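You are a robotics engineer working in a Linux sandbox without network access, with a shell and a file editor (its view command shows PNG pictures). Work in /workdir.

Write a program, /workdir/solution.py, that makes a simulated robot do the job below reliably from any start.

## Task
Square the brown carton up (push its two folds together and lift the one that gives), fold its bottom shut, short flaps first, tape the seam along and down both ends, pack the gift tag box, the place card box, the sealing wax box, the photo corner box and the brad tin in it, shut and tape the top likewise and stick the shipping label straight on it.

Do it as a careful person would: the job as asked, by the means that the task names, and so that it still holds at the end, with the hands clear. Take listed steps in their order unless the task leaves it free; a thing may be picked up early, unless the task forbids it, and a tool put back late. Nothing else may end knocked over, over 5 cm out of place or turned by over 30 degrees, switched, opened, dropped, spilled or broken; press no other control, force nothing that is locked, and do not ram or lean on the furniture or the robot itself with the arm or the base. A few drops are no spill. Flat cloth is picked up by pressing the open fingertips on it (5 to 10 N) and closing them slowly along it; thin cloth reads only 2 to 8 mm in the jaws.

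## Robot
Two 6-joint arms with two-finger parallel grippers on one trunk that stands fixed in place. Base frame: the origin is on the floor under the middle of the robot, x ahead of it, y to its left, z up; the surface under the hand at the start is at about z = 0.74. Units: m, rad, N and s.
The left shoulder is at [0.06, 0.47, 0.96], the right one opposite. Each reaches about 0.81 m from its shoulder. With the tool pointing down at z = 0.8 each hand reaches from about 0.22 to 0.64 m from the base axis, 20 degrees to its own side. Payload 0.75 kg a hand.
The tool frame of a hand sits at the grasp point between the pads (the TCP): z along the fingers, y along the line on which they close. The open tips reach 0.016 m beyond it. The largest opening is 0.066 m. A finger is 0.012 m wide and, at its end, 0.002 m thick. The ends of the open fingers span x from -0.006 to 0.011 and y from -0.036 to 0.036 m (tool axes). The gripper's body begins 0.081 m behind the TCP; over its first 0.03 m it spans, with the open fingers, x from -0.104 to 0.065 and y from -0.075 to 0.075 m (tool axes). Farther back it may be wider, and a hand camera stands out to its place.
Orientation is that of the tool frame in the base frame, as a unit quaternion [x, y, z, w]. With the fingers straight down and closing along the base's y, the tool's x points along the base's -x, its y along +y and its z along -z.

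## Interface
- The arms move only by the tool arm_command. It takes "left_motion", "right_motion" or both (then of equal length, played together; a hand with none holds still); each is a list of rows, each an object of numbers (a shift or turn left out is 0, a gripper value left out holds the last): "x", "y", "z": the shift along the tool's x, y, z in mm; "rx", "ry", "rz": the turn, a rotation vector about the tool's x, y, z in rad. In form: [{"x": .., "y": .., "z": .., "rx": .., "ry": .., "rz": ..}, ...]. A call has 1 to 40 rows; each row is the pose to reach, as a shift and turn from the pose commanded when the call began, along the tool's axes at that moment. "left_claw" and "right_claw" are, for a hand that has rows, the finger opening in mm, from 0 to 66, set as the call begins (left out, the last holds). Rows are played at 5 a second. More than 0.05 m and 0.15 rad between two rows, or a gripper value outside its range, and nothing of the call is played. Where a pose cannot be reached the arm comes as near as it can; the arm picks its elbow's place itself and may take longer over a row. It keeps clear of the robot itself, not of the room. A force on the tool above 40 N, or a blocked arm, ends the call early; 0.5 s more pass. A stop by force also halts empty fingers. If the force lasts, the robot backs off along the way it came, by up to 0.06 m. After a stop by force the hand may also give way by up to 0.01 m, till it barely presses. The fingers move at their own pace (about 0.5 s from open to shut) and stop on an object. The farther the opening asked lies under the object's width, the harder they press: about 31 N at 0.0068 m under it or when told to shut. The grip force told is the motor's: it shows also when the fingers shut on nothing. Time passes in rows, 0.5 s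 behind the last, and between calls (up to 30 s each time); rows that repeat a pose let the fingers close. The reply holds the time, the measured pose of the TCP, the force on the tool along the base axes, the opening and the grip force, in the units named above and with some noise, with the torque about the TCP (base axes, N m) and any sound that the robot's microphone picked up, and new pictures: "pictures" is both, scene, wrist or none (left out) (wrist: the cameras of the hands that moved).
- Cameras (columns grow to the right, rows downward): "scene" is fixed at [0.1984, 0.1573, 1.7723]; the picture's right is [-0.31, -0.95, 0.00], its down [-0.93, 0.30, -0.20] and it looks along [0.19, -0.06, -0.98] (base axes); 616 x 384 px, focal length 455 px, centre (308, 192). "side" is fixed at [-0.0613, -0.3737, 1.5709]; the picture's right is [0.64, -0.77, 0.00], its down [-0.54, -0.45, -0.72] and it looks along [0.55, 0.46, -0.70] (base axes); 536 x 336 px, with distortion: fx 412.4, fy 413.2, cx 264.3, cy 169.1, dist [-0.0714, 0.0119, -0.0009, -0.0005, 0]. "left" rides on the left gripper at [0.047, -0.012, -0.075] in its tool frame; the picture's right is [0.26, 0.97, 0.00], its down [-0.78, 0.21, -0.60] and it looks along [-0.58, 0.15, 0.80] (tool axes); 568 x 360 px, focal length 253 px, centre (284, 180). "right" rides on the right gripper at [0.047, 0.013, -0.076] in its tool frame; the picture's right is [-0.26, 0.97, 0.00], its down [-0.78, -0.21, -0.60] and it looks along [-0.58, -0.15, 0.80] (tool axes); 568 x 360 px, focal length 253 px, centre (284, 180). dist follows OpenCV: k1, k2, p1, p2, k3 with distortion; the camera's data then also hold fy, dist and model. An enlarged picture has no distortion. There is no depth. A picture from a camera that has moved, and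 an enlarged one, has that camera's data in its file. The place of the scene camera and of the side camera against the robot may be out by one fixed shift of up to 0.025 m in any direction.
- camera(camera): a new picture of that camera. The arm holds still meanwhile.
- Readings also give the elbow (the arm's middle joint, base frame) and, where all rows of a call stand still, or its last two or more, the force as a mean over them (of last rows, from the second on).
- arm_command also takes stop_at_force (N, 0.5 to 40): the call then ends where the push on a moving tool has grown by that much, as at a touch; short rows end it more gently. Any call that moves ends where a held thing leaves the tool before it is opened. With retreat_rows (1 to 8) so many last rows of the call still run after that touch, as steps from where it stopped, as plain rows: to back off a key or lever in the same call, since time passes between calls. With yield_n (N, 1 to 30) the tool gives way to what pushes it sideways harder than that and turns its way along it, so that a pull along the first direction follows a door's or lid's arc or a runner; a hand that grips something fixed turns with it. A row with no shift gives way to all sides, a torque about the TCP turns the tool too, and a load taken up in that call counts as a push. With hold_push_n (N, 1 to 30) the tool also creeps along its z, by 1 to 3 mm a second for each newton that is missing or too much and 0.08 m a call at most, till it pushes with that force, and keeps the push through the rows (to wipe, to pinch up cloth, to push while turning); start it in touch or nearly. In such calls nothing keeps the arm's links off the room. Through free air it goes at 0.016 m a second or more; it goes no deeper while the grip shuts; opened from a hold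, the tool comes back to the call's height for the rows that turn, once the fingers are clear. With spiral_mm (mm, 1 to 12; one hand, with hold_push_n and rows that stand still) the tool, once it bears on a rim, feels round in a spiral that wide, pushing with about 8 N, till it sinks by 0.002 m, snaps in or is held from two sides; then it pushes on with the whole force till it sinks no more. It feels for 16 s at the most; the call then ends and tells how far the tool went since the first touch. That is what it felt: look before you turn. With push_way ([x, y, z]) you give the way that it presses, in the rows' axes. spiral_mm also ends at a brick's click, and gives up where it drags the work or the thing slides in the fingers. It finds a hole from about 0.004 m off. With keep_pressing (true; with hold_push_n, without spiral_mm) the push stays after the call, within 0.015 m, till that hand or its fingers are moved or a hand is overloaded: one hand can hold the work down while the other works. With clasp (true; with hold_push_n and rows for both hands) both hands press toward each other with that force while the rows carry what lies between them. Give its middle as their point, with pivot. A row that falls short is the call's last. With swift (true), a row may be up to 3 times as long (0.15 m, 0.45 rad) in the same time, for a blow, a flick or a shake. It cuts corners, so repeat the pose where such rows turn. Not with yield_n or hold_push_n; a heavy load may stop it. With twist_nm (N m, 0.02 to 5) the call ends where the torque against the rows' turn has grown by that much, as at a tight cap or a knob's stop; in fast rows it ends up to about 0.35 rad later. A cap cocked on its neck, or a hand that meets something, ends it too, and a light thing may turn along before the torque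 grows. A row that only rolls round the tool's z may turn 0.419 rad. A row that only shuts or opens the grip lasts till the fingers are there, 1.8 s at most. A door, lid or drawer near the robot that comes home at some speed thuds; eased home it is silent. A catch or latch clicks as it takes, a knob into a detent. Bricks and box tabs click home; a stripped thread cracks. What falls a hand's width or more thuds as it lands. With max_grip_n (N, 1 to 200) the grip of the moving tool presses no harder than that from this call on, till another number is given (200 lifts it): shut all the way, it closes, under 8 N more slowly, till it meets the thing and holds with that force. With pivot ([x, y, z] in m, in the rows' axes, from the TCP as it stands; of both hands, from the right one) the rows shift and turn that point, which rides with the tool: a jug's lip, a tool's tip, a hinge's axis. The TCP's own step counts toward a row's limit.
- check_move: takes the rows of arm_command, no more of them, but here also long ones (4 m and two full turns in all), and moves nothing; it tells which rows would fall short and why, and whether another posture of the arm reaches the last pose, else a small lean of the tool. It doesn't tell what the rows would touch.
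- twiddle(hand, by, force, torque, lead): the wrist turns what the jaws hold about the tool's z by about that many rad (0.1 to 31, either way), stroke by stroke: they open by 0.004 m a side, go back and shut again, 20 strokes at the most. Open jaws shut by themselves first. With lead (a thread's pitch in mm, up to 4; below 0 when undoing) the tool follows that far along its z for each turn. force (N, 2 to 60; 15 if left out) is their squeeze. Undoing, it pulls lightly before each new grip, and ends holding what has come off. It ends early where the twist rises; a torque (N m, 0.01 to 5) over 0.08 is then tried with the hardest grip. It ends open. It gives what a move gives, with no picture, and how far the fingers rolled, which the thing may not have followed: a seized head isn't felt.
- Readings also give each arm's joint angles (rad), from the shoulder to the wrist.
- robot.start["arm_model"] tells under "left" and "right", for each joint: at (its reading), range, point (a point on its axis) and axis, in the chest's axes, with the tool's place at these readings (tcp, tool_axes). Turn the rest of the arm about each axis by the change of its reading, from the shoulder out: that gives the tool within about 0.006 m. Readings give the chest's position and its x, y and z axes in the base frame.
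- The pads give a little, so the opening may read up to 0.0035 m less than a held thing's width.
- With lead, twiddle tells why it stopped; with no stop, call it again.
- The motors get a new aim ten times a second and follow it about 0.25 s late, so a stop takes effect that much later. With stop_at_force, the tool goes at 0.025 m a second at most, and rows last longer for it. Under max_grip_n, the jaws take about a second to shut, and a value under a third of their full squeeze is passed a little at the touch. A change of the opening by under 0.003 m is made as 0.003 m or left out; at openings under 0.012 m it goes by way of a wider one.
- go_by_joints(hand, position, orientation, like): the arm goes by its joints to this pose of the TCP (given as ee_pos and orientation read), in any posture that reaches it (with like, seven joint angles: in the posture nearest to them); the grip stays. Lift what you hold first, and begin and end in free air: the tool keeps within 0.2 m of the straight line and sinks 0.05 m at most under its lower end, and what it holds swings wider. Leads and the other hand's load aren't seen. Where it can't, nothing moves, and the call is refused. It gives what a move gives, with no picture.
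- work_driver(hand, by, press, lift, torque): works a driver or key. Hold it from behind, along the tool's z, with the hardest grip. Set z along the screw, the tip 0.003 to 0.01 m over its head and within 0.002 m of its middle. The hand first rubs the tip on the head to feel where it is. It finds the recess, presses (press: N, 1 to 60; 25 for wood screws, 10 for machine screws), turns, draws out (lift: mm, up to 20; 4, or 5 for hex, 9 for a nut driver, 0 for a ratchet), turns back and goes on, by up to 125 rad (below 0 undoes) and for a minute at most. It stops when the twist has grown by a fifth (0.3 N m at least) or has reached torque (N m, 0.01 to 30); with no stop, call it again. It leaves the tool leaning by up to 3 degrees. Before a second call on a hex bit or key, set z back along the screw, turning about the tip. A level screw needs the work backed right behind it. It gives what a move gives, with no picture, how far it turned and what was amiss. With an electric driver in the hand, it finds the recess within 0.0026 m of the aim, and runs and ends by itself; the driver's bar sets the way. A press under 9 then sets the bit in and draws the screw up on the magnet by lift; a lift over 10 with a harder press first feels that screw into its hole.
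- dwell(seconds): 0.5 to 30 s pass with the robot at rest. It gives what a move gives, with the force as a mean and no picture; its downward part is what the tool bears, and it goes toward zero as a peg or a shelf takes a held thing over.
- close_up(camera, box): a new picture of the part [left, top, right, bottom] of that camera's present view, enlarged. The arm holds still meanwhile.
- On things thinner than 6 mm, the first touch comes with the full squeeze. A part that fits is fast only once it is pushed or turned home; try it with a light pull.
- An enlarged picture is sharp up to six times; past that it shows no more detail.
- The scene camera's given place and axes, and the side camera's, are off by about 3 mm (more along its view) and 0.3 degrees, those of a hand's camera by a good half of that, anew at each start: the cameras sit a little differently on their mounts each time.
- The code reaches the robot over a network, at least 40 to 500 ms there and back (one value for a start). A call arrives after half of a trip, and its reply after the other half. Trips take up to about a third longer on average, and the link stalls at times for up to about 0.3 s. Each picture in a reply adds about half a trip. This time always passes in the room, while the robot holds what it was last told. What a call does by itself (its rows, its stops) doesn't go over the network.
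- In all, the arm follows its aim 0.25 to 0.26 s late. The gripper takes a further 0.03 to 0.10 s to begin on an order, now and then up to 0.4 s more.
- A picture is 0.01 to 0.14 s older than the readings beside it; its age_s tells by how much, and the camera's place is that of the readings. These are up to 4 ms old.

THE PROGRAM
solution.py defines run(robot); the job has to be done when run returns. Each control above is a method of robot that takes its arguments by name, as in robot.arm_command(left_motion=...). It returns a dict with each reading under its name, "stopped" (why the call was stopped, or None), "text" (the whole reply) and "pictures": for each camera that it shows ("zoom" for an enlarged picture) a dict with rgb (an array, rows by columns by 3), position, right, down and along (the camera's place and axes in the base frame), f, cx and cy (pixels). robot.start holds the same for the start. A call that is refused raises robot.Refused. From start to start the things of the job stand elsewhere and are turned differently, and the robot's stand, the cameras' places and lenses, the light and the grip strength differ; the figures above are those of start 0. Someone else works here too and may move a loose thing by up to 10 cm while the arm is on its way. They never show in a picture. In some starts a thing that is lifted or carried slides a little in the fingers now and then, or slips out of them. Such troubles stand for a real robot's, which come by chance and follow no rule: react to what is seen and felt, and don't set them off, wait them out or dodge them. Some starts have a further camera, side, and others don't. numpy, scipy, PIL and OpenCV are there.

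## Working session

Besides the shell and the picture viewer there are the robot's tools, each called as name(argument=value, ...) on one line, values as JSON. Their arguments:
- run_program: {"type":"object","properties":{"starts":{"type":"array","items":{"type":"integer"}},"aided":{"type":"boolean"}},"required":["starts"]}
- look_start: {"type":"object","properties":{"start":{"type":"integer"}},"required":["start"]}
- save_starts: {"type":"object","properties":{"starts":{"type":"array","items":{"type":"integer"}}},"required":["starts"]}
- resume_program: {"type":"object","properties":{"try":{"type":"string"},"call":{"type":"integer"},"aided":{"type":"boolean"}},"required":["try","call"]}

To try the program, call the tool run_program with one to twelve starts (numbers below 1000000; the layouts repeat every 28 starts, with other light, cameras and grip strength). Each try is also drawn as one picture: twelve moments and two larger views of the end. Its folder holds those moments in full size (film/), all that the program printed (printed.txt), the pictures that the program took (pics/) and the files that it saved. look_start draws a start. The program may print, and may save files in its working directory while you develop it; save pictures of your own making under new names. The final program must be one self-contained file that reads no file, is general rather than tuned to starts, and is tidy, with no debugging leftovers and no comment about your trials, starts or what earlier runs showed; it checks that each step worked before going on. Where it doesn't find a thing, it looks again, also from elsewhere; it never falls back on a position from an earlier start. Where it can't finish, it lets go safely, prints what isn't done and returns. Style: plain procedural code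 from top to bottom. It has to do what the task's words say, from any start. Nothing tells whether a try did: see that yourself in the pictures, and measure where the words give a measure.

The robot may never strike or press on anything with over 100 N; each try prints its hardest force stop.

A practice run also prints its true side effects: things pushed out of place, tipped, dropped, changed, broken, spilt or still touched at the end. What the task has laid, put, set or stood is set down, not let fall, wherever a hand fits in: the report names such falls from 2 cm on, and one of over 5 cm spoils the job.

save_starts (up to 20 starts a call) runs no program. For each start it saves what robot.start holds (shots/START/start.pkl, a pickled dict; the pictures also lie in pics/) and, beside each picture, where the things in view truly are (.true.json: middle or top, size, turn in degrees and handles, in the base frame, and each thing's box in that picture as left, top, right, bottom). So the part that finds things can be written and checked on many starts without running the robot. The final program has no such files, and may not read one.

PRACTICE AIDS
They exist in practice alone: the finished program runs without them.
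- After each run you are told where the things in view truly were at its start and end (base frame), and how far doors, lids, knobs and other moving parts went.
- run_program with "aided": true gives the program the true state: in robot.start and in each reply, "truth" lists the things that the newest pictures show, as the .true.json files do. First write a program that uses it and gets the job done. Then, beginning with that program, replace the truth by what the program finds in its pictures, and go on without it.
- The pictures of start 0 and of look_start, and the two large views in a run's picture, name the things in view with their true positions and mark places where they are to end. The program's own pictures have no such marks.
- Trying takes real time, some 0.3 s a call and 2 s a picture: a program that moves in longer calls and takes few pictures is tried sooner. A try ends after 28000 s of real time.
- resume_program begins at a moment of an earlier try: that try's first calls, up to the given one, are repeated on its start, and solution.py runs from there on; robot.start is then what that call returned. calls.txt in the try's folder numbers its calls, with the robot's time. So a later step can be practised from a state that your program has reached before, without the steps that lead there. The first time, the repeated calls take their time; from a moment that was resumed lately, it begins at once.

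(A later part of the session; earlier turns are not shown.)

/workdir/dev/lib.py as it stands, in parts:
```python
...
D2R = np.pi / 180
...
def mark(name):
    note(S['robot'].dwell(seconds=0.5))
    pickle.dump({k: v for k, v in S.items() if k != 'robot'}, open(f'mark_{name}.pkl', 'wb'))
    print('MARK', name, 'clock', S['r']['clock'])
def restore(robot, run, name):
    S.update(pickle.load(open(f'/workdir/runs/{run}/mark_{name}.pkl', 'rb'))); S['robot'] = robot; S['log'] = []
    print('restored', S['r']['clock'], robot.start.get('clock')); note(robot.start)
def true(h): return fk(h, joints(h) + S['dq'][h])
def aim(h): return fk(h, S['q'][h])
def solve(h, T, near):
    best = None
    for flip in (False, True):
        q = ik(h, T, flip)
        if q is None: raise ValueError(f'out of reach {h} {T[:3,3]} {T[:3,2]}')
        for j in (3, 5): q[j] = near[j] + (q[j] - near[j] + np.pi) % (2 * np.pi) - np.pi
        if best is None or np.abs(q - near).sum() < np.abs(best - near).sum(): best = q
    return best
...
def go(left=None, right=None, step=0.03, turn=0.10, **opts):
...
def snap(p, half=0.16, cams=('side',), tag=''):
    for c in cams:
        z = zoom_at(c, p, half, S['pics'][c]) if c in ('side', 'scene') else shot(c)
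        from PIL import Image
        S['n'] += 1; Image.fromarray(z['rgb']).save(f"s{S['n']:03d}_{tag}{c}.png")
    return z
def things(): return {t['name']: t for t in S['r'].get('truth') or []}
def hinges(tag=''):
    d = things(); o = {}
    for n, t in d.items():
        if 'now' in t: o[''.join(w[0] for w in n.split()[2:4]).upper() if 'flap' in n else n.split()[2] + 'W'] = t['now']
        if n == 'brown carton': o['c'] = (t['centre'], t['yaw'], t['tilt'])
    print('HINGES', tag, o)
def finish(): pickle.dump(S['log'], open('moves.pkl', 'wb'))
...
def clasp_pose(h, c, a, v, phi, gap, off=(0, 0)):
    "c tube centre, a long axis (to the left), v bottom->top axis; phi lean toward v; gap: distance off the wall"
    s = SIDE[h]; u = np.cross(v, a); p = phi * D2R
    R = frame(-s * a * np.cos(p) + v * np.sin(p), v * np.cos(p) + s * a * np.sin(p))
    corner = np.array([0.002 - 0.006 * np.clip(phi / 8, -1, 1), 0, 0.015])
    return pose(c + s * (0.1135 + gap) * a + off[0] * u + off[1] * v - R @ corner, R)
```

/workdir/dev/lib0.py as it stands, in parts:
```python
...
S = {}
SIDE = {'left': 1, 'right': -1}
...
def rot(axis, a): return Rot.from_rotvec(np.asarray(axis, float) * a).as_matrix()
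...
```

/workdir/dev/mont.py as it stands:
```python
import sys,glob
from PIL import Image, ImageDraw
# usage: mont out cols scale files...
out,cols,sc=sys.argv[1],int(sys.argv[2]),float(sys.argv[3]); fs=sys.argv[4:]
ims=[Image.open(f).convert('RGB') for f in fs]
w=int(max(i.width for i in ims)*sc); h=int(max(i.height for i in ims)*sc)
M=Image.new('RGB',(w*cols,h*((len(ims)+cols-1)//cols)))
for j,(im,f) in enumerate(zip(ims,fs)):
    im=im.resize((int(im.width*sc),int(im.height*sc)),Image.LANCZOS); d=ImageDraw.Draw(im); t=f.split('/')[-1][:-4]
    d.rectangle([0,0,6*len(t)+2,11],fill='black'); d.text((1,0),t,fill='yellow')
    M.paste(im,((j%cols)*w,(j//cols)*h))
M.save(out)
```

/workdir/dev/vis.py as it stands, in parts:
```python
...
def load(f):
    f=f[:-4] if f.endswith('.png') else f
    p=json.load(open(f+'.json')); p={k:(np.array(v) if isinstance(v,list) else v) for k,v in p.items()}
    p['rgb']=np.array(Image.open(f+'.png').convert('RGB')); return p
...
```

resume_program(try="023_start5", call=42, aided=true)

```text
start 5: the program ran to its end; ended at 112 s after 26 calls; force stops 0; side effects: none; picture: runs/025_start5/film.png
truly, at the start (base frame, m): brown carton middle [0.43, 0.09, 0.742], turned -90.0 degrees; gift tag box middle [0.52, 0.39, 0.759], turned -93.0 degrees; brown carton inside top [0.388, 0.09, 0.818], turned -90.0 degrees; place card box middle [0.52, 0.3, 0.76], turned -87.0 degrees; sealing wax box middle [0.385, 0.39, 0.757], turned -87.0 degrees; photo corner box middle [0.41, 0.3, 0.758], turned -93.0 degrees; brad tin middle [0.33, 0.3, 0.756], turned -90.0 degrees; shipping label middle [0.414, -0.425, 0.815], turned -90.0 degrees; brown carton back bottom flap middle [0.344, -0.06, 0.751], turned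 to 0.0 degrees (shut 90.0, open 0.0); brown carton back wall middle [0.43, -0.06, 0.751], turned to 178.0 degrees (shut 90.0, open 0.0); order tray middle [0.435, 0.345, 0.745], turned -90.0 degrees; brown carton front bottom flap middle [0.344, 0.09, 0.742], turned to 0.0 degrees (shut 90.0, open 0.0); brown carton back top flap middle [0.517, -0.06, 0.751], turned to 0.0 degrees (shut 90.0, open 0.0); brown carton left bottom flap middle [0.348, 0.125, 0.748], turned to 0.0 degrees (shut 90.0, open 0.0); brown carton left wall middle [0.43, 0.125, 0.748], turned to 2.0 degrees (shut 90.0, open 0.0); blue tape gun middle [0.446, -0.265, 0.769], turned 0.0 degrees
truly, at the end (base frame, m): brown carton middle [0.428, 0.126, 0.742], turned -80.0 degrees; gift tag box middle [0.519, 0.399, 0.759], turned -91.0 degrees; place card box middle [0.521, 0.309, 0.76], turned -86.0 degrees; sealing wax box middle [0.384, 0.395, 0.757], turned -85.0 degrees; photo corner box middle [0.411, 0.306, 0.758], turned -91.0 degrees; brad tin middle [0.331, 0.304, 0.756], turned -88.0 degrees; shipping label middle [0.414, -0.425, 0.815], turned -90.0 degrees; brown carton left top flap middle [0.496, 0.215, 0.81], turned to 2.3 degrees (shut 90.0, open 0.0); brown carton left wall middle [0.415, 0.201, 0.811], turned to 62.0 degrees (shut 90.0, open 0.0); blue tape gun middle [0.453, -0.243, 0.769], turned -10.0 degrees; brown carton back top flap middle [0.526, 0.073, 0.878], turned to 0.3 degrees (shut 90.0, open 0.0); brown carton back wall middle [0.441, 0.057, 0.878], turned to 118.0 degrees (shut 90.0, open 0.0); brown carton left bottom flap middle [0.334, 0.186, 0.811], turned to -0.0 degrees (shut 90.0, open 0.0); brown carton right wall middle [0.455, -0.018, 0.809],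 turned to 62.0 degrees (shut 90.0, open 0.0); order tray middle [0.435, 0.352, 0.745], turned -88.0 degrees; brown carton back bottom flap middle [0.356, 0.041, 0.878], turned to 0.1 degrees (shut 90.0, open 0.0)
truly, parts that move: brown carton back bottom flap turns from 90 (shut) to 0 (open) degrees: 0 at the start, 0 to 0.1 on the way, 0.1 at the end; brown carton back wall turns from 90 (shut) to 0 (open) degrees: 178 at the start, 88.3 to 178 on the way, 118 at the end; brown carton front bottom flap turns from 90 (shut) to 0 (open) degrees: 0 at the start, 0 to 0 on the way, 0 at the end; brown carton back top flap turns from 90 (shut) to 0 (open) degrees: 0 at the start, 0 to 0.3 on the way, 0.3 at the end; brown carton left bottom flap turns from 90 (shut) to 0 (open) degrees: 0 at the start, 0 to 0 on the way, -0 at the end; brown carton left wall turns from 90 (shut) to 0 (open) degrees: 2 at the start, 2 to 91.7 on the way, 62 at the end; brown carton right wall turns from 90 (shut) to 0 (open) degrees: 89.9 at the start, 46.6 to 91.7 on the way, 62 at the end; brown carton left top flap turns from 90 (shut) to 0 (open) degrees: -0 at the start, -0 to 2.9 on the way, 2.3 at the end
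restored 83.5 83.5
squeeze [0.457, 0.065, 0.742] 0 [12. 14.  0.] [ 13. -13.   0.] [-7.1 16.8  8.1] [ -6.6 -19.4   7.9]
up [0.456, 0.063, 0.791] 2 [11. 13.  2.] [ 14. -14.  -4.] [  7.2   8.4 -10. ] [  7.1  -6.4 -11.7]
up [0.456, 0.064, 0.83] 1 [12. 14.  1.] [ 12. -12.  -4.] [  7.1  11.3 -10.5] [  6.2  -7.4 -10.1]
side [0.441, 0.023, 0.831] 1 [13. 14. -3.] [ 12. -12.  -2.] [-6.6 19.3  3.1] [ 7.2 -3.9 -8.8]
15 [0.421, 0.022, 0.835] 15 [11. 13. -2.] [ 12. -13.  -3.] [-3.3 12.9 -8.9] [ -1.7 -12.5 -10.1]
30 [0.432, 0.065, 0.743] 1 [ 9. 11. -1.] [  9. -11.  -3.] [-4.5 14.4 -8.3] [ -2.7 -13.   -7.2]
45 [0.432, 0.065, 0.742] 0 [-0. -1.  3.] [1. 1. 5.] [-9.1  4.6  2.4] [-8.7 -4.8  1.6]
60 [0.432, 0.065, 0.742] 0 [-0.  0. -1.] [-0.  0. -1.] [-9.7  4.5  1.3] [-10.3  -4.1   2.1]
75 [0.432, 0.065, 0.742] 0 [-2. -0. -3.] [0. 0. 0.] [-9.7  4.1  1.2] [-10.5  -3.9   1.5]
90 [0.432, 0.065, 0.742] 0 [-1.  1. -2.] [-1.  1. -1.] [-12.3   3.4   1.2] [-11.4  -5.2   1. ]
down [0.429, 0.125, 0.742] 0 [ 1. -0.  3.] [ 3. -5. -1.] [ 1.9 -0.8  6.4] [ 2.  -3.5  5.8]
HINGES  {'c': ([0.429, 0.125, 0.742], -79.0, 0), 'rightW': 46.6, 'LT': 2.9, 'leftW': 46.6, 'BT': 0.2, 'backW': 133.4, 'RT': -0.0, 'RB': -0.0, 'FT': -0.0}
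HINGES  {'c': ([0.428, 0.126, 0.742], -80.0, 0), 'LT': 2.3, 'leftW': 62.0, 'BT': 0.3, 'backW': 118.0, 'LB': -0.0, 'rightW': 62.0, 'BB': 0.1}
MARK stand clock 111.9
```

```bash
cd /workdir; cat > solution.py <<'E'
import sys; sys.path.insert(0, '/workdir/dev')
from lib import *
def run(robot):
    restore(robot, '023_start5', 'clasp')
    c0 = np.array([0.445, 0.063, 0.8185]); cam = [0.43, 0.05, 0.86]; yaw = 0
    def both(c, t, gap=-0.008, yaw=0):
        Q = rot(Z, yaw * D2R)
        return {h: clasp_pose(h, c, Q @ Y, Q @ rot(Y, t * D2R) @ X, 35, gap, (0.035, 0)) for h in SIDE}
    def look(t):
        snap(cam, 0.2); d = things()['brown carton']; print(t, d['centre'], d['tilt'], d['yaw'], *[np.round((true(h) - aim(h))[:3, 3] * 1000) for h in SIDE], S['r']['clock']); return d
    c1 = np.array([0.43, 0.02, 0.91]); c2 = np.array([0.43, 0.02, 0.74 + 0.124])
    for attempt in range(3):
        go(**both(c0 + 0.06 * Z, 0, yaw=yaw), step=0.01)
        go(**both(c1, 0), step=0.01); look('side')
        for t in range(15, 91, 15):
            w = [both(c1, t - k) for k in (10, 5, 0)]
            go(**{h: [v[h] for v in w] for h in SIDE}, step=0.01); d = look(t)
            if d['centre'][2] < 0.78: break
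        else: break
        go(**both(c1 + 0.03 * Z, 0, 0.05)); d = look('again'); hinges()
        c0 = np.array([d['centre'][0], d['centre'][1], 0.8185]); yaw = d['yaw'] + 90
        go(**both(c0 + 0.1 * Z, 0, 0.03, yaw)); go(**both(c0, 0, 0.02, yaw)); go(**both(c0, 0, -0.008, yaw), step=0.005)
    go(**both(c2, 90), step=0.008); look('down'); hinges()
    go(**both(c2, 90, 0.03), step=0.008); go(**both(c2 + 0.1 * Z, 90, 0.1)); snap(cam, 0.25); hinges()
    mark('stand')
    finish()
E
```

```text
(no output)
```

resume_program(try="023_start5", call=42, aided=true)

```text
start 5: the program ran to its end; ended at 151 s after 48 calls; force stops 0; side effects: none; picture: runs/026_start5/film.png
truly, at the start (base frame, m): brown carton middle [0.43, 0.09, 0.742], turned -90.0 degrees; gift tag box middle [0.52, 0.39, 0.759], turned -93.0 degrees; brown carton inside top [0.388, 0.09, 0.818], turned -90.0 degrees; place card box middle [0.52, 0.3, 0.76], turned -87.0 degrees; sealing wax box middle [0.385, 0.39, 0.757], turned -87.0 degrees; photo corner box middle [0.41, 0.3, 0.758], turned -93.0 degrees; brad tin middle [0.33, 0.3, 0.756], turned -90.0 degrees; shipping label middle [0.414, -0.425, 0.815], turned -90.0 degrees; brown carton back bottom flap middle [0.344, -0.06, 0.751], turned to 0.0 degrees (shut 90.0, open 0.0); brown carton back wall middle [0.43, -0.06, 0.751], turned to 178.0 degrees (shut 90.0, open 0.0); order tray middle [0.435, 0.345, 0.745], turned -90.0 degrees; brown carton front bottom flap middle [0.344, 0.09, 0.742], turned to 0.0 degrees (shut 90.0, open 0.0); brown carton back top flap middle [0.517, -0.06, 0.751], turned to 0.0 degrees (shut 90.0, open 0.0); brown carton left bottom flap middle [0.348, 0.125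, 0.748], turned to 0.0 degrees (shut 90.0, open 0.0); brown carton left wall middle [0.43, 0.125, 0.748], turned to 2.0 degrees (shut 90.0, open 0.0); blue tape gun middle [0.446, -0.265, 0.769], turned 0.0 degrees
truly, at the end (base frame, m): brown carton middle [0.407, 0.067, 0.742], turned -90.0 degrees; gift tag box middle [0.52, 0.39, 0.759], turned -93.0 degrees; place card box middle [0.52, 0.3, 0.76], turned -87.0 degrees; sealing wax box middle [0.385, 0.39, 0.757], turned -87.0 degrees; photo corner box middle [0.41, 0.3, 0.758], turned -93.0 degrees; brad tin middle [0.33, 0.3, 0.756], turned -90.0 degrees; shipping label middle [0.414, -0.425, 0.815], turned -90.0 degrees; brown carton left top flap middle [0.49, 0.15, 0.814], turned to 0.1 degrees (shut 90.0, open 0.0); brown carton left wall middle [0.408, 0.151, 0.814], turned to 67.8 degrees (shut 90.0, open 0.0); blue tape gun middle [0.453, -0.243, 0.769], turned -10.0 degrees; brown carton right top flap middle [0.489, -0.073, 0.812], turned to 0.8 degrees (shut 90.0, open 0.0); brown carton right wall middle [0.407, -0.073, 0.812], turned to 67.8 degrees (shut 90.0, open 0.0); brown carton back top flap middle [0.493, 0.01, 0.884], turned to 0.2 degrees (shut 90.0, open 0.0); brown carton left bottom flap middle [0.325, 0.151, 0.814], turned to -0.0 degrees (shut 90.0, open 0.0); brown carton back wall middle [0.407, 0.011, 0.884], turned to 112.2 degrees (shut 90.0, open 0.0); order tray middle [0.435, 0.345, 0.745], turned -90.0 degrees
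truly, parts that move: brown carton back bottom flap turns from 90 (shut) to 0 (open) degrees: 0 at the start, 0 to 0.3 on the way, 0.3 at the end; brown carton back wall turns from 90 (shut) to 0 (open) degrees: 178 at the start, 79.1 to 178 on the way, 112.2 at the end; brown carton front bottom flap turns from 90 (shut) to 0 (open) degrees: 0 at the start, 0 to 0 on the way, 0 at the end; brown carton back top flap turns from 90 (shut) to 0 (open) degrees: 0 at the start, 0 to 0.2 on the way, 0.2 at the end; brown carton left bottom flap turns from 90 (shut) to 0 (open) degrees: 0 at the start, 0 to 0 on the way, -0 at the end; brown carton left wall turns from 90 (shut) to 0 (open) degrees: 2 at the start, 2 to 100.9 on the way, 67.8 at the end; brown carton right wall turns from 90 (shut) to 0 (open) degrees: 89.9 at the start, 62.9 to 100.9 on the way, 67.8 at the end; brown carton left top flap turns from 90 (shut) to 0 (open) degrees: -0 at the start, -0 to 0.1 on the way, 0.1 at the end
restored 83.5 83.5
side [0.438, 0.022, 0.833] 1 -90.0 [10. 10.  3.] [ 7. -7. -1.] 87.7
15 [0.418, 0.021, 0.836] 15 -89.0 [7. 8. 1.] [ 8. -8. -3.] 89.5
30 [0.399, 0.021, 0.845] 30 -89.0 [ 6.  8. -2.] [ 7. -8. -2.] 91.8
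45 [0.396, 0.044, 0.742] 0 -69.0 [1. 1. 1.] [1. 0. 4.] 93.8
again [0.396, 0.044, 0.742] 0 -69.0 [ 0. -0.  0.] [-1.  1. -1.] 96.7
HINGES  {'c': ([0.396, 0.044, 0.742], -69.0, 0), 'LT': -0.0, 'rightW': 79.6, 'RB': 0.0, 'BT': 0.1, 'leftW': 79.6, 'backW': 100.4, 'BB': 0.1, 'RT': -0.0}
side [0.437, 0.022, 0.825] 6 -93.0 [6. 7. 1.] [ 7. -8. -4.] 107.5
15 [0.416, 0.022, 0.83] 17 -94.0 [7. 8. 2.] [ 6. -6. -4.] 109.4
30 [0.395, 0.021, 0.829] 33 -95.0 [5. 7. 1.] [ 6. -6. -4.] 111.5
45 [0.415, 0.012, 0.742] 0 -109.0 [-0. -1.  3.] [ 2. -1.  5.] 113.4
again [0.415, 0.012, 0.742] 0 -109.0 [-0. -2.  0.] [ 0. -0. -1.] 116.5
HINGES  {'c': ([0.415, 0.012, 0.742], -109.0, 0), 'RT': -0.0, 'BT': 0.2, 'rightW': 88.5, 'LB': -0.0, 'leftW': 88.5, 'backW': 91.5, 'BB': 0.1, 'LT': -0.0, 'RB': 0.0}
side [0.44, 0.023, 0.835] 1 -89.0 [ 9. 10.  2.] [ 9. -7.  1.] 127.0
15 [0.419, 0.022, 0.836] 15 -88.0 [ 7.  9. -0.] [ 8. -8. -1.] 128.9
30 [0.4, 0.02, 0.844] 29 -88.0 [ 6.  8. -1.] [ 7. -8. -3.] 130.8
TEXT 132.8 ['heard: thud']
45 [0.386, 0.014, 0.742] 0 -95.0 [-1. -1.  2.] [1. 1. 3.] 132.8
again [0.386, 0.014, 0.742] 0 -95.0 [-1. -1.  0.] [-0.  1.  1.] 135.8
HINGES  {'c': ([0.386, 0.014, 0.742], -95.0, 0), 'RT': -0.0, 'leftW': 89.8, 'rightW': 89.8, 'LT': -0.0, 'BT': 0.2, 'backW': 90.2, 'LB': -0.0, 'RB': 0.0}
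down [0.407, 0.052, 0.759] 9 -90.0 [-0.  1. -2.] [ 0. -2. -3.] 145.3
HINGES  {'c': ([0.407, 0.052, 0.759], -90.0, 9), 'RT': 0.8, 'LT': 0.1, 'rightW': 63.0, 'leftW': 63.0, 'BT': 0.2, 'backW': 117.0, 'FT': 1.2, 'RB': 0.0, 'LB': -0.0}
HINGES  {'c': ([0.407, 0.067, 0.742], -90.0, 0), 'LT': 0.1, 'leftW': 67.8, 'RT': 0.8, 'rightW': 67.8, 'BT': 0.2, 'LB': -0.0, 'backW': 112.2}
MARK stand clock 151.2
```

```bash
cd /workdir; cat > solution.py <<'E'
import sys; sys.path.insert(0, '/workdir/dev')
from lib import *
def run(robot):
    restore(robot, '023_start5', 'clasp')
    c0 = np.array([0.445, 0.063, 0.8185]); cam = [0.45, 0.02, 0.92]; yaw = 0
    def both(c, t, gap=-0.008, yaw=0):
        Q = rot(Z, yaw * D2R)
        return {h: clasp_pose(h, c, Q @ Y, Q @ rot(Y, t * D2R) @ X, 35, gap, (0.035, 0)) for h in SIDE}
    def look(t):
        snap(cam, 0.13); d = things()['brown carton']; print(t, d['centre'], d['tilt'], d['yaw'], *[np.round((true(h) - aim(h))[:3, 3] * 1000) for h in SIDE], [t['now'] for n, t in things().items() if n.endswith('t wall')][:1]); return d
    c1 = np.array([0.43, 0.02, 0.91]); c2 = np.array([0.43, 0.02, 0.74 + 0.124])
    go(**both(c0 + 0.06 * Z, 0, yaw=yaw), step=0.01)
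    go(**both(c1, 0), step=0.01)
    w = [both(c1, k) for k in (5, 10, 15, 20)]
    go(**{h: [v[h] for v in w] for h in SIDE}, step=0.01)
    for t in range(22, 50, 2):
        go(**both(c1, t), step=0.01); d = look(t)
        if d['centre'][2] < 0.78: break
    finish()
E
```

```text
(no output)
```

resume_program(try="023_start5", call=42, aided=true)

```text
start 5: the program ran to its end; ended at 99 s after 15 calls; force stops 0; side effects: none; picture: runs/027_start5/film.png
truly, at the start (base frame, m): brown carton middle [0.43, 0.09, 0.742], turned -90.0 degrees; gift tag box middle [0.52, 0.39, 0.759], turned -93.0 degrees; brown carton inside top [0.388, 0.09, 0.818], turned -90.0 degrees; place card box middle [0.52, 0.3, 0.76], turned -87.0 degrees; sealing wax box middle [0.385, 0.39, 0.757], turned -87.0 degrees; photo corner box middle [0.41, 0.3, 0.758], turned -93.0 degrees; brad tin middle [0.33, 0.3, 0.756], turned -90.0 degrees; shipping label middle [0.414, -0.425, 0.815], turned -90.0 degrees; brown carton back bottom flap middle [0.344, -0.06, 0.751], turned to 0.0 degrees (shut 90.0, open 0.0); brown carton back wall middle [0.43, -0.06, 0.751], turned to 178.0 degrees (shut 90.0, open 0.0); order tray middle [0.435, 0.345, 0.745], turned -90.0 degrees; brown carton front bottom flap middle [0.344, 0.09, 0.742], turned to 0.0 degrees (shut 90.0, open 0.0); brown carton back top flap middle [0.517, -0.06, 0.751], turned to 0.0 degrees (shut 90.0, open 0.0); brown carton left bottom flap middle [0.348, 0.125, 0.748], turned to 0.0 degrees (shut 90.0, open 0.0); brown carton left wall middle [0.43, 0.125, 0.748], turned to 2.0 degrees (shut 90.0, open 0.0); blue tape gun middle [0.446, -0.265, 0.769], turned 0.0 degrees
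truly, at the end (base frame, m): brown carton middle [0.406, 0.037, 0.742], turned -62.0 degrees; gift tag box middle [0.52, 0.39, 0.759], turned -93.0 degrees; place card box middle [0.52, 0.3, 0.76], turned -87.0 degrees; sealing wax box middle [0.385, 0.39, 0.757], turned -87.0 degrees; photo corner box middle [0.41, 0.3, 0.758], turned -93.0 degrees; brad tin middle [0.33, 0.3, 0.756], turned -90.0 degrees; shipping label middle [0.414, -0.425, 0.815], turned -90.0 degrees; brown carton back top flap middle [0.491, 0.062, 0.894], turned to 0.1 degrees (shut 90.0, open 0.0); brown carton right wall middle [0.462, -0.07, 0.818], turned to 83.1 degrees (shut 90.0, open 0.0); brown carton left top flap middle [0.431, 0.167, 0.818], turned to -0.0 degrees (shut 90.0, open 0.0); brown carton back wall middle [0.414, 0.021, 0.894], turned to 96.9 degrees (shut 90.0, open 0.0); brown carton right bottom flap middle [0.389, -0.108, 0.818], turned to -0.0 degrees (shut 90.0, open 0.0); brown carton back bottom flap middle [0.338, -0.019, 0.894], turned to 0.1 degrees (shut 90.0, open 0.0); brown carton left wall middle [0.358, 0.128, 0.818], turned to 83.1 degrees (shut 90.0, open 0.0); brown carton right top flap middle [0.535, -0.031, 0.818], turned to -0.0 degrees (shut 90.0, open 0.0); brown carton front top flap middle [0.482, 0.077, 0.742], turned to 1.1 degrees (shut 90.0, open 0.0)
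truly, parts that move: brown carton back bottom flap turns from 90 (shut) to 0 (open) degrees: 0 at the start, 0 to 0.1 on the way, 0.1 at the end; brown carton back wall turns from 90 (shut) to 0 (open) degrees: 178 at the start, 89 to 178 on the way, 96.9 at the end; brown carton front bottom flap turns from 90 (shut) to 0 (open) degrees: 0 at the start, 0 to 0 on the way, 0 at the end; brown carton back top flap turns from 90 (shut) to 0 (open) degrees: 0 at the start, 0 to 0.1 on the way, 0.1 at the end; brown carton left bottom flap turns from 90 (shut) to 0 (open) degrees: 0 at the start, 0 to 0 on the way, -0 at the end; brown carton left wall turns from 90 (shut) to 0 (open) degrees: 2 at the start, 2 to 91 on the way, 83.1 at the end; brown carton right wall turns from 90 (shut) to 0 (open) degrees: 89.9 at the start, 83.1 to 91 on the way, 83.1 at the end; brown carton left top flap turns from 90 (shut) to 0 (open) degrees: -0 at the start, -0 to -0 on the way, -0 at the end
restored 83.5 83.5
22 [0.409, 0.021, 0.84] 22 -89.0 [ 7.  8. -0.] [ 7. -8. -3.] [89.9]
24 [0.406, 0.022, 0.841] 24 -89.0 [ 7.  9. -1.] [ 8. -8. -2.] [89.8]
26 [0.405, 0.022, 0.842] 26 -89.0 [ 7.  8. -1.] [ 7. -8. -4.] [89.8]
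28 [0.403, 0.021, 0.844] 28 -89.0 [ 7.  8. -1.] [ 8. -8. -2.] [89.8]
30 [0.399, 0.022, 0.844] 30 -89.0 [ 7.  8. -2.] [ 6. -8. -3.] [89.6]
32 [0.406, 0.037, 0.742] 0 -62.0 [2. 2. 2.] [ 3. -2.  0.] [83.1]
```

```bash
cd /workdir; d=$(ls -d runs/* | tail -1); python3 dev/mont.py tmp/m.png 2 1.2 $(ls $d/s0*.png | tail -4)
```

```text
(no output)
```

View /workdir/tmp/m.png

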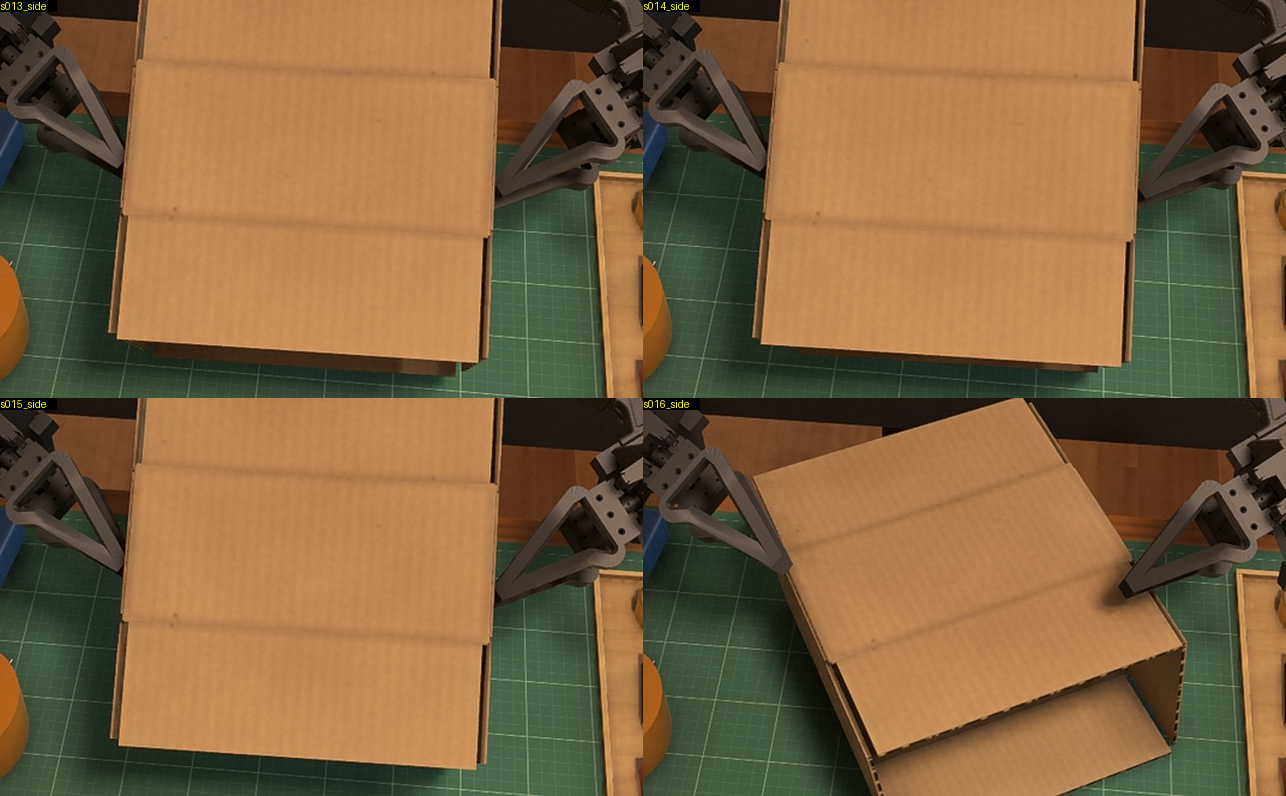

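```bash
cd /workdir; cat > solution.py <<'E'
import sys; sys.path.insert(0, '/workdir/dev')
from lib import *
def run(robot):
    restore(robot, '023_start5', 'clasp')
    c0 = np.array([0.445, 0.063, 0.8185]); cam = [0.45, 0.02, 0.92]; yaw = 0
    def both(c, t, gap=-0.008, yaw=0):
        Q = rot(Z, yaw * D2R)
        return {h: clasp_pose(h, c, Q @ Y, Q @ rot(Y, t * D2R) @ X, 35, gap, (0.035, 0)) for h in SIDE}
    def look(t):
        snap(cam, 0.2); d = things()['brown carton']; print(t, d['centre'], d['tilt'], d['yaw'], *[np.round((true(h) - aim(h))[:3, 3] * 1000) for h in SIDE]); return d
    c1 = np.array([0.43, 0.02, 0.91]); c2 = np.array([0.43, 0.02, 0.74 + 0.124])
    go(**both(c0 + 0.06 * Z, 0, yaw=yaw), step=0.01)
    go(**both(c1, 0), step=0.01)
    for dz in (0.01, 0.02, 0.03, 0.05):
        go(**both(c1 + dz * Z, 0), step=0.01); d = look(dz)
        if d['centre'][2] < 0.78: return
    for t in range(-10, -61, -10):
        go(**both(c1 + dz * Z, t), step=0.01); d = look(t)
        if d['centre'][2] < 0.78: break
    finish()
E
```

```text
(no output)
```

resume_program(try="023_start5", call=42, aided=true)

```text
start 5: the program crashed; ended at 103 s after 20 calls; force stops 0; side effects: order carton right is still touched; order carton left is still touched; picture: runs/028_start5/film.png
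truly, at the start (base frame, m): brown carton middle [0.43, 0.09, 0.742], turned -90.0 degrees; gift tag box middle [0.52, 0.39, 0.759], turned -93.0 degrees; brown carton inside top [0.388, 0.09, 0.818], turned -90.0 degrees; place card box middle [0.52, 0.3, 0.76], turned -87.0 degrees; sealing wax box middle [0.385, 0.39, 0.757], turned -87.0 degrees; photo corner box middle [0.41, 0.3, 0.758], turned -93.0 degrees; brad tin middle [0.33, 0.3, 0.756], turned -90.0 degrees; shipping label middle [0.414, -0.425, 0.815], turned -90.0 degrees; brown carton back bottom flap middle [0.344, -0.06, 0.751], turned to 0.0 degrees (shut 90.0, open 0.0); brown carton back wall middle [0.43, -0.06, 0.751], turned to 178.0 degrees (shut 90.0, open 0.0); order tray middle [0.435, 0.345, 0.745], turned -90.0 degrees; brown carton front bottom flap middle [0.344, 0.09, 0.742], turned to 0.0 degrees (shut 90.0, open 0.0); brown carton back top flap middle [0.517, -0.06, 0.751], turned to 0.0 degrees (shut 90.0, open 0.0); brown carton left bottom flap middle [0.348, 0.125, 0.748], turned to 0.0 degrees (shut 90.0, open 0.0); brown carton left wall middle [0.43, 0.125, 0.748], turned to 2.0 degrees (shut 90.0, open 0.0); blue tape gun middle [0.446, -0.265, 0.769], turned 0.0 degrees
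truly, at the end (base frame, m): brown carton middle [0.499, 0.021, 0.904], turned -90.0 degrees; gift tag box middle [0.52, 0.39, 0.759], turned -93.0 degrees; brown carton inside top [0.413, 0.021, 0.923], turned -90.0 degrees; place card box middle [0.52, 0.3, 0.76], turned -87.0 degrees; sealing wax box middle [0.385, 0.39, 0.757], turned -87.0 degrees; photo corner box middle [0.41, 0.3, 0.758], turned -93.0 degrees; brad tin middle [0.33, 0.3, 0.756], turned -90.0 degrees; shipping label middle [0.414, -0.425, 0.815], turned -90.0 degrees; brown carton right wall middle [0.441, -0.091, 0.956], turned to 89.6 degrees (shut 90.0, open 0.0); brown carton left wall middle [0.441, 0.133, 0.953], turned to 89.6 degrees (shut 90.0, open 0.0); brown carton left top flap middle [0.495, 0.134, 1.015], turned to -0.0 degrees (shut 90.0, open 0.0); brown carton right top flap middle [0.496, -0.09, 1.018], turned to -0.0 degrees (shut 90.0, open 0.0); brown carton right bottom flap middle [0.387, -0.092, 0.894], turned to -0.0 degrees (shut 90.0, open 0.0); brown carton left bottom flap middle [0.386, 0.132, 0.891], turned to -0.0 degrees (shut 90.0, open 0.0); brown carton back wall middle [0.383, 0.021, 1.006], turned to 90.4 degrees (shut 90.0, open 0.0); brown carton back top flap middle [0.441, 0.022, 1.07], turned to 0.0 degrees (shut 90.0, open 0.0)
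truly, parts that move: brown carton back bottom flap turns from 90 (shut) to 0 (open) degrees: 0 at the start, 0 to 0 on the way, 0 at the end; brown carton back wall turns from 90 (shut) to 0 (open) degrees: 178 at the start, 88.6 to 178 on the way, 90.4 at the end; brown carton front bottom flap turns from 90 (shut) to 0 (open) degrees: 0 at the start, 0 to 0 on the way, 0 at the end; brown carton back top flap turns from 90 (shut) to 0 (open) degrees: 0 at the start, 0 to 0 on the way, 0 at the end; brown carton left bottom flap turns from 90 (shut) to 0 (open) degrees: 0 at the start, 0 to 0 on the way, -0 at the end; brown carton left wall turns from 90 (shut) to 0 (open) degrees: 2 at the start, 2 to 91.4 on the way, 89.6 at the end; brown carton right wall turns from 90 (shut) to 0 (open) degrees: 89.9 at the start, 89.4 to 91.4 on the way, 89.6 at the end; brown carton left top flap turns from 90 (shut) to 0 (open) degrees: -0 at the start, -0 to -0 on the way, -0 at the end
restored 83.5 83.5
0.01 [0.439, 0.022, 0.843] 1 -90.0 [10.  9.  3.] [ 7. -8. -2.]
0.02 [0.438, 0.02, 0.853] 1 -90.0 [9. 8. 2.] [ 7. -9. -2.]
0.03 [0.437, 0.02, 0.862] 1 -90.0 [8. 8. 2.] [  7. -10.  -4.]
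0.05 [0.438, 0.02, 0.883] 0 -89.0 [8. 8. 1.] [ 9. -9. -1.]
-10 [0.451, 0.021, 0.882] 9 -89.0 [ 8.  8. -0.] [10. -8. -1.]
-20 [0.465, 0.021, 0.884] 19 -90.0 [ 9.  8. -1.] [ 9. -9. -0.]
-30 [0.477, 0.021, 0.889] 29 -89.0 [ 8.  8. -1.] [10. -9.  1.]
-40 [0.489, 0.021, 0.896] 39 -89.0 [8. 9. 1.] [10. -8.  1.]
-50 [0.499, 0.021, 0.904] 49 -90.0 [9. 9. 2.] [10. -9.  2.]
Traceback (most recent call last):
  File "solution.py", line 18, in run
    go(**both(c1 + dz * Z, t), step=0.01); d = look(t)
    ~~^^^^^^^^^^^^^^^^^^^^^^^^^^^^^^^^^^^
  File "/workdir/dev/lib.py", line 73, in go
    return play({h: v[1:] for h, v in qs.items()}, **opts)
  File "/workdir/dev/lib.py", line 44, in play
    if m < -0.02: raise ValueError(f'LIMIT {h} {m} {min(v, key=margin)}')
                  ^^^^^^^^^^^^^^^^^^^^^^^^^^^^^^^^^^^^^^^^^^^^^^^^^^^^^^^
ValueError: LIMIT left -0.05505802308583463 [ 0.5362  0.6669  2.1592 -0.6169 -1.8399 -2.3194]
```

```bash
cd /workdir; python3 - <<'E'
import sys; sys.path.insert(0,'/workdir/dev')
from lib import *
st=pickle.load(open('runs/023_start5/mark_clasp.pkl','rb'))
c1=np.array([0.43,0.02,0.91])
for h in SIDE:
    q=st['q'][h]
    for t in list(range(0,91,6)):
        q=solve(h,clasp_pose(h,c1,Y,rot(Y,t*D2R)@X,35,-0.008,(0.035,0)),q); print(h,t,np.round(np.degrees(q),1), np.round(np.degrees(q-st['dq'][h]),1)[3:])
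L=pickle.load(open('runs/027_start5/moves.pkl','rb'))
for l in L[-8:]: print(l[0],np.round(np.degrees(l[1]),1),np.round(l[2],1),np.round(np.degrees(l[4]-l[1]),1),l[5])
E
tail -12 runs/027_start5/calls.txt
```

```text
left 0 [ 33.6  22.3 131.7 -23.5 -66.  -79.9] [-24.3 -68.7 -81. ]
left 6 [ 33.2  20.3 131.  -25.5 -60.2 -73.1] [-26.3 -62.9 -74.2]
left 12 [ 32.6  18.6 130.  -28.4 -54.7 -65.7] [-29.2 -57.4 -66.8]
left 18 [ 31.9  17.3 128.6 -32.3 -49.5 -57.3] [-33.1 -52.2 -58.4]
left 24 [ 31.2  16.3 126.9 -37.5 -44.8 -47.9] [-38.3 -47.5 -49. ]
left 30 [ 30.4  15.8 124.9 -44.1 -40.9 -37.3] [-44.9 -43.6 -38.4]
left 36 [ 29.5  15.6 122.8 -51.9 -37.9 -25.5] [-52.7 -40.6 -26.6]
left 42 [ 28.6  15.8 120.4 -60.9 -36.1 -12.6] [-61.7 -38.8 -13.7]
left 48 [ 27.8  16.3 117.8 -70.3 -35.4   0.7] [-71.1 -38.1  -0.4]
left 54 [ 26.9  17.1 115.1 -79.5 -36.   13.8] [-80.3 -38.7  12.7]
left 60 [ 26.   18.3 112.2 -87.8 -37.6  26. ] [-88.6 -40.3  24.9]
left 66 [ 25.2  19.7 109.3 -94.9 -40.1  36.9] [-95.7 -42.8  35.8]
left 72 [  24.4   21.3  106.3 -100.7  -43.2   46.7] [-101.5  -45.9   45.6]
left 78 [  23.7   23.1  103.2 -105.3  -46.7   55.2] [-106.1  -49.4   54.1]
left 84 [  23.    25.1  100.2 -108.8  -50.5   62.8] [-109.6  -53.2   61.7]
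left 90 [  22.3   27.2   97.2 -111.4  -54.5   69.7] [-112.2  -57.2   68.6]
right 0 [ 39.5  24.7 126.5 -17.6 -62.3 -81.6] [-15.5 -63.3 -79. ]
right 6 [ 39.   22.8 125.8 -19.4 -56.6 -75.1] [-17.3 -57.6 -72.5]
right 12 [ 38.4  21.3 124.8 -22.1 -51.  -67.9] [-20.  -52.  -65.3]
right 18 [ 37.7  20.  123.5 -26.  -45.8 -59.7] [-23.9 -46.8 -57.1]
right 24 [ 36.9  19.1 121.8 -31.3 -41.  -50.3] [-29.2 -42.  -47.7]
right 30 [ 36.   18.6 120.  -38.1 -36.9 -39.5] [-36.  -37.9 -36.9]
right 36 [ 35.1  18.5 117.8 -46.6 -33.7 -27. ] [-44.5 -34.7 -24.4]
right 42 [ 34.1  18.6 115.5 -56.5 -31.8 -13.2] [-54.4 -32.8 -10.6]
right 48 [ 33.2  19.2 113.  -67.2 -31.1   1.4] [-65.1 -32.1   4. ]
right 54 [ 32.2  20.  110.3 -77.6 -31.7  15.7] [-75.5 -32.7  18.3]
right 60 [ 31.2  21.1 107.5 -86.9 -33.6  28.9] [-84.8 -34.6  31.5]
right 66 [ 30.3  22.4 104.6 -94.7 -36.3  40.6] [-92.6 -37.3  43.2]
right 72 [  29.4   24.   101.6 -100.8  -39.6   50.6] [-98.7 -40.6  53.2]
right 78 [  28.5   25.8   98.6 -105.4  -43.4   59.4] [-103.3  -44.4   62. ]
right 84 [  27.7   27.8   95.5 -108.9  -47.5   67. ] [-106.8  -48.5   69.6]
right 90 [  27.    29.9   92.5 -111.4  -51.6   73.8] [-109.3  -52.6   76.4]
left [ 30.9  16.1 126.3 -39.5 -43.4 -44.5] [-1. -1. -1. -1.  1.  1.] [-1.1 -0.1 -0.1 -0.   0.7 -0.2] [-0.8  9.6 -9.2]
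right [ 36.6  18.9 121.2 -33.3 -39.5 -46.9] [-1. -1. -1. -1.  1.  1.] [-1.   0.3  0.1  0.4  0.3 -0.3] [-0.7 -8.4 -9.2]
left [ 30.7  15.9 125.6 -41.7 -42.1 -41. ] [-1. -1. -1. -1.  1.  1.] [-1.1  0.1 -0.   0.1  0.1 -0.4] [-1.9  8.8 -8.8]
right [ 36.3  18.8 120.6 -35.6 -38.2 -43.3] [-1. -1. -1. -1.  1.  1.] [-1.2  0.1 -0.1 -0.3  0.5  0.2] [-0.9 -9.5 -9.6]
left [ 30.4  15.8 124.9 -44.1 -40.9 -37.3] [-1. -1. -1. -1.  1.  1.] [-1.2  0.1  0.1  0.1  0.3 -0.5] [-1.2  9.1 -8.7]
right [ 36.   18.6 120.  -38.1 -36.9 -39.5] [-1. -1. -1. -1.  1.  1.] [-0.9  0.2  0.1  0.6  0.3 -0.4] [ -0.5  -8.2 -10.3]
left [ 30.1  15.7 124.2 -46.5 -39.8 -33.5] [-1. -1. -1. -1.  1.  1.] [-0.3 -0.2 -0.2 -0.4  0.3  0.2] [-0.6  1.4 -7.4]
right [ 35.7  18.5 119.3 -40.7 -35.7 -35.5] [-1. -1. -1. -1.  1.  1.] [-0.3  0.2 -0.3  0.1  0.  -0.3] [ 0.5 -0.4 -9.4]
46 90.2 s arm_command
47 90.5 s close_up
48 91.8 s arm_command
49 92.1 s close_up
50 93.5 s arm_command
51 93.8 s close_up
52 95.0 s arm_command
53 95.3 s close_up
54 96.5 s arm_command
55 96.8 s close_up
56 98.1 s arm_command
57 98.4 s close_up
```

```bash
cd /workdir; cat > solution.py <<'E'
import sys; sys.path.insert(0, '/workdir/dev')
from lib import *
def run(robot):
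    restore(robot, '023_start5', 'clasp')
    c0 = np.array([0.445, 0.063, 0.8185]); cam = [0.45, 0.05, 0.86]; yaw = 0
    def both(c, t, gap=-0.010, yaw=0):
        Q = rot(Z, yaw * D2R); v = Q @ rot(Y, t * D2R) @ X
        return {h: clasp_pose(h, c + 0.025 * np.cross(v, Y), Q @ Y, rot(Y, 20 * D2R) @ v, 35, gap) for h in SIDE}
    def look(t):
        snap(cam, 0.17); d = things()['brown carton']; print(t, d['centre'], d['tilt'], d['yaw'], *[np.round((true(h) - aim(h))[:3, 3] * 1000) for h in SIDE], [t['now'] for n, t in things().items() if n.endswith('t wall')][:1]); return d
    go(**both(c0, 0, 0.015), step=0.005); go(**both(c0, 0), step=0.005)
    for t in list(range(5, 26, 10)) + list(range(28, 50, 3)):
        go(**both(np.array([0.445, 0.063, 0.743 + 0.123 * np.sin(t * D2R) + 0.0785 * np.cos(t * D2R)]), t), step=0.01); d = look(t)
    finish()
E
```

```text
(no output)
```

resume_program(try="023_start5", call=42, aided=true)

```text
start 5: the program ran to its end; ended at 105 s after 24 calls; force stops 0; side effects: order carton right is still touched; order carton back is still touched; order carton right top is still touched; picture: runs/029_start5/film.png
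truly, at the start (base frame, m): brown carton middle [0.43, 0.09, 0.742], turned -90.0 degrees; gift tag box middle [0.52, 0.39, 0.759], turned -93.0 degrees; brown carton inside top [0.388, 0.09, 0.818], turned -90.0 degrees; place card box middle [0.52, 0.3, 0.76], turned -87.0 degrees; sealing wax box middle [0.385, 0.39, 0.757], turned -87.0 degrees; photo corner box middle [0.41, 0.3, 0.758], turned -93.0 degrees; brad tin middle [0.33, 0.3, 0.756], turned -90.0 degrees; shipping label middle [0.414, -0.425, 0.815], turned -90.0 degrees; brown carton back bottom flap middle [0.344, -0.06, 0.751], turned to 0.0 degrees (shut 90.0, open 0.0); brown carton back wall middle [0.43, -0.06, 0.751], turned to 178.0 degrees (shut 90.0, open 0.0); order tray middle [0.435, 0.345, 0.745], turned -90.0 degrees; brown carton front bottom flap middle [0.344, 0.09, 0.742], turned to 0.0 degrees (shut 90.0, open 0.0); brown carton back top flap middle [0.517, -0.06, 0.751], turned to 0.0 degrees (shut 90.0, open 0.0); brown carton left bottom flap middle [0.348, 0.125, 0.748], turned to 0.0 degrees (shut 90.0, open 0.0); brown carton left wall middle [0.43, 0.125, 0.748], turned to 2.0 degrees (shut 90.0, open 0.0); blue tape gun middle [0.446, -0.265, 0.769], turned 0.0 degrees
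truly, at the end (base frame, m): brown carton middle [0.428, 0.119, 0.755], turned -86.0 degrees; gift tag box middle [0.52, 0.39, 0.759], turned -93.0 degrees; place card box middle [0.52, 0.3, 0.76], turned -87.0 degrees; sealing wax box middle [0.385, 0.39, 0.757], turned -87.0 degrees; photo corner box middle [0.41, 0.3, 0.758], turned -93.0 degrees; brad tin middle [0.33, 0.3, 0.756], turned -90.0 degrees; shipping label middle [0.414, -0.425, 0.815], turned -90.0 degrees; brown carton right wall middle [0.438, -0.019, 0.839], turned to 60.9 degrees (shut 90.0, open 0.0); brown carton right top flap middle [0.52, -0.013, 0.839], turned to 0.0 degrees (shut 90.0, open 0.0); brown carton left top flap middle [0.504, 0.208, 0.814], turned to 0.0 degrees (shut 90.0, open 0.0); brown carton left wall middle [0.422, 0.202, 0.814], turned to 60.9 degrees (shut 90.0, open 0.0); brown carton back top flap middle [0.518, 0.07, 0.898], turned to 0.0 degrees (shut 90.0, open 0.0); brown carton back wall middle [0.432, 0.063, 0.898], turned to 119.1 degrees (shut 90.0, open 0.0); brown carton right bottom flap middle [0.356, -0.025, 0.839], turned to -0.0 degrees (shut 90.0, open 0.0); brown carton left bottom flap middle [0.34, 0.196, 0.814], turned to 0.0 degrees (shut 90.0, open 0.0); brown carton back bottom flap middle [0.346, 0.057, 0.898], turned to 0.0 degrees (shut 90.0, open 0.0)
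truly, parts that move: brown carton back bottom flap turns from 90 (shut) to 0 (open) degrees: 0 at the start, 0 to 0 on the way, 0 at the end; brown carton back wall turns from 90 (shut) to 0 (open) degrees: 178 at the start, 90.1 to 178 on the way, 119.1 at the end; brown carton front bottom flap turns from 90 (shut) to 0 (open) degrees: 0 at the start, 0 to 0 on the way, 0 at the end; brown carton back top flap turns from 90 (shut) to 0 (open) degrees: 0 at the start, 0 to 0 on the way, 0 at the end; brown carton left bottom flap turns from 90 (shut) to 0 (open) degrees: 0 at the start, 0 to 0 on the way, 0 at the end; brown carton left wall turns from 90 (shut) to 0 (open) degrees: 2 at the start, 2 to 89.9 on the way, 60.9 at the end; brown carton right wall turns from 90 (shut) to 0 (open) degrees: 89.9 at the start, 60.4 to 89.9 on the way, 60.9 at the end; brown carton left top flap turns from 90 (shut) to 0 (open) degrees: -0 at the start, -0 to -0 on the way, 0 at the end
restored 83.5 83.5
5 [0.448, 0.065, 0.751] 3 -88.0 [ 9. 10. -0.] [ 11. -11.  -6.] [89.5]
15 [0.443, 0.067, 0.742] 0 -88.0 [7. 9. 1.] [  9. -10.  -6.] [87.9]
25 [0.439, 0.081, 0.745] 2 -88.0 [7. 9. 3.] [ 10. -10.  -4.] [79.7]
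28 [0.437, 0.089, 0.748] 3 -88.0 [6. 7. 2.] [ 9. -9. -4.] [74.7]
31 [0.435, 0.1, 0.751] 5 -86.0 [5. 5. 3.] [ 9. -8. -3.] [68.4]
34 [0.431, 0.112, 0.753] 6 -86.0 [4. 4. 3.] [ 6. -5. -3.] [62.4]
37 [0.43, 0.115, 0.754] 7 -86.0 [4. 3. 2.] [ 6. -4. -2.] [61.2]
40 [0.429, 0.117, 0.756] 8 -86.0 [3. 2. 4.] [ 5. -3.  1.] [60.4]
43 [0.428, 0.116, 0.757] 8 -86.0 [2. 1. 6.] [ 3. -1.  2.] [61.2]
46 [0.428, 0.118, 0.755] 7 -86.0 [1. 1. 2.] [ 5. -2. -2.] [61.2]
49 [0.428, 0.119, 0.755] 7 -86.0 [1. 1. 1.] [ 3. -2. -2.] [61.0]
```

```bash
cd /workdir; d=$(ls -d runs/* | tail -1); python3 dev/mont.py tmp/m.png 3 0.8 $(ls $d/s0*.png | tail -9| head -6)
```

```text
(no output)
```

View /workdir/tmp/m.png

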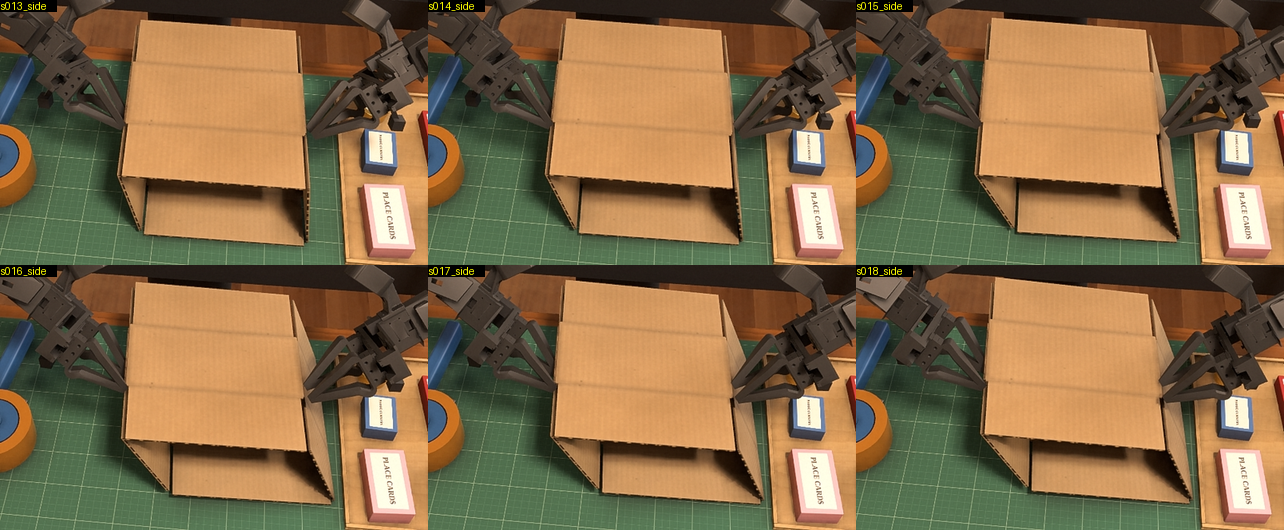

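```bash
cd /workdir; cat > solution.py <<'E'
import sys; sys.path.insert(0, '/workdir/dev')
from lib import *
def run(robot):
    restore(robot, '023_start5', 'clasp')
    c0 = np.array([0.453, 0.063, 0.8185]); cam = [0.45, 0.05, 0.86]
    def both(c, t, phi, gap=-0.009):
        return {h: clasp_pose(h, c + 0.04 * Z - 0.008 * X, Y, rot(Y, t * D2R) @ X, phi, gap) for h in SIDE}
    def look(t):
        snap(cam, 0.17); d = things()['brown carton']; print(t, d['centre'], d['tilt'], *[np.round((true(h) - aim(h))[:3, 3] * 1000) for h in SIDE], [round(true(h)[2, 2], 2) for h in SIDE]); return d
    go(**both(c0, 0, 35, 0.02), step=0.005)
    go(**both(c0 + 0.03 * Z, 45, 10, 0.03)); go(**both(c0 + 0.03 * Z, 90, 0, 0.03))
    for w in (46, 0):
        go(**both(c0, 90, 0, 0.02), left_claw=w, right_claw=w)
        go(**both(c0, 90, 0), step=0.005); go(**both(c0 + 0.008 * Z, 90, 0), step=0.005)
        for phi in (0, 10, 14, 18, 22, 30, 45):
            go(**both(c0 + 0.008 * Z, 90, phi), step=0.005); d = look((w, phi))
            if d['centre'][2] < 0.743: break
        go(**both(c0, 90, phi, 0.02))
    finish()
E
```

```text
(no output)
```

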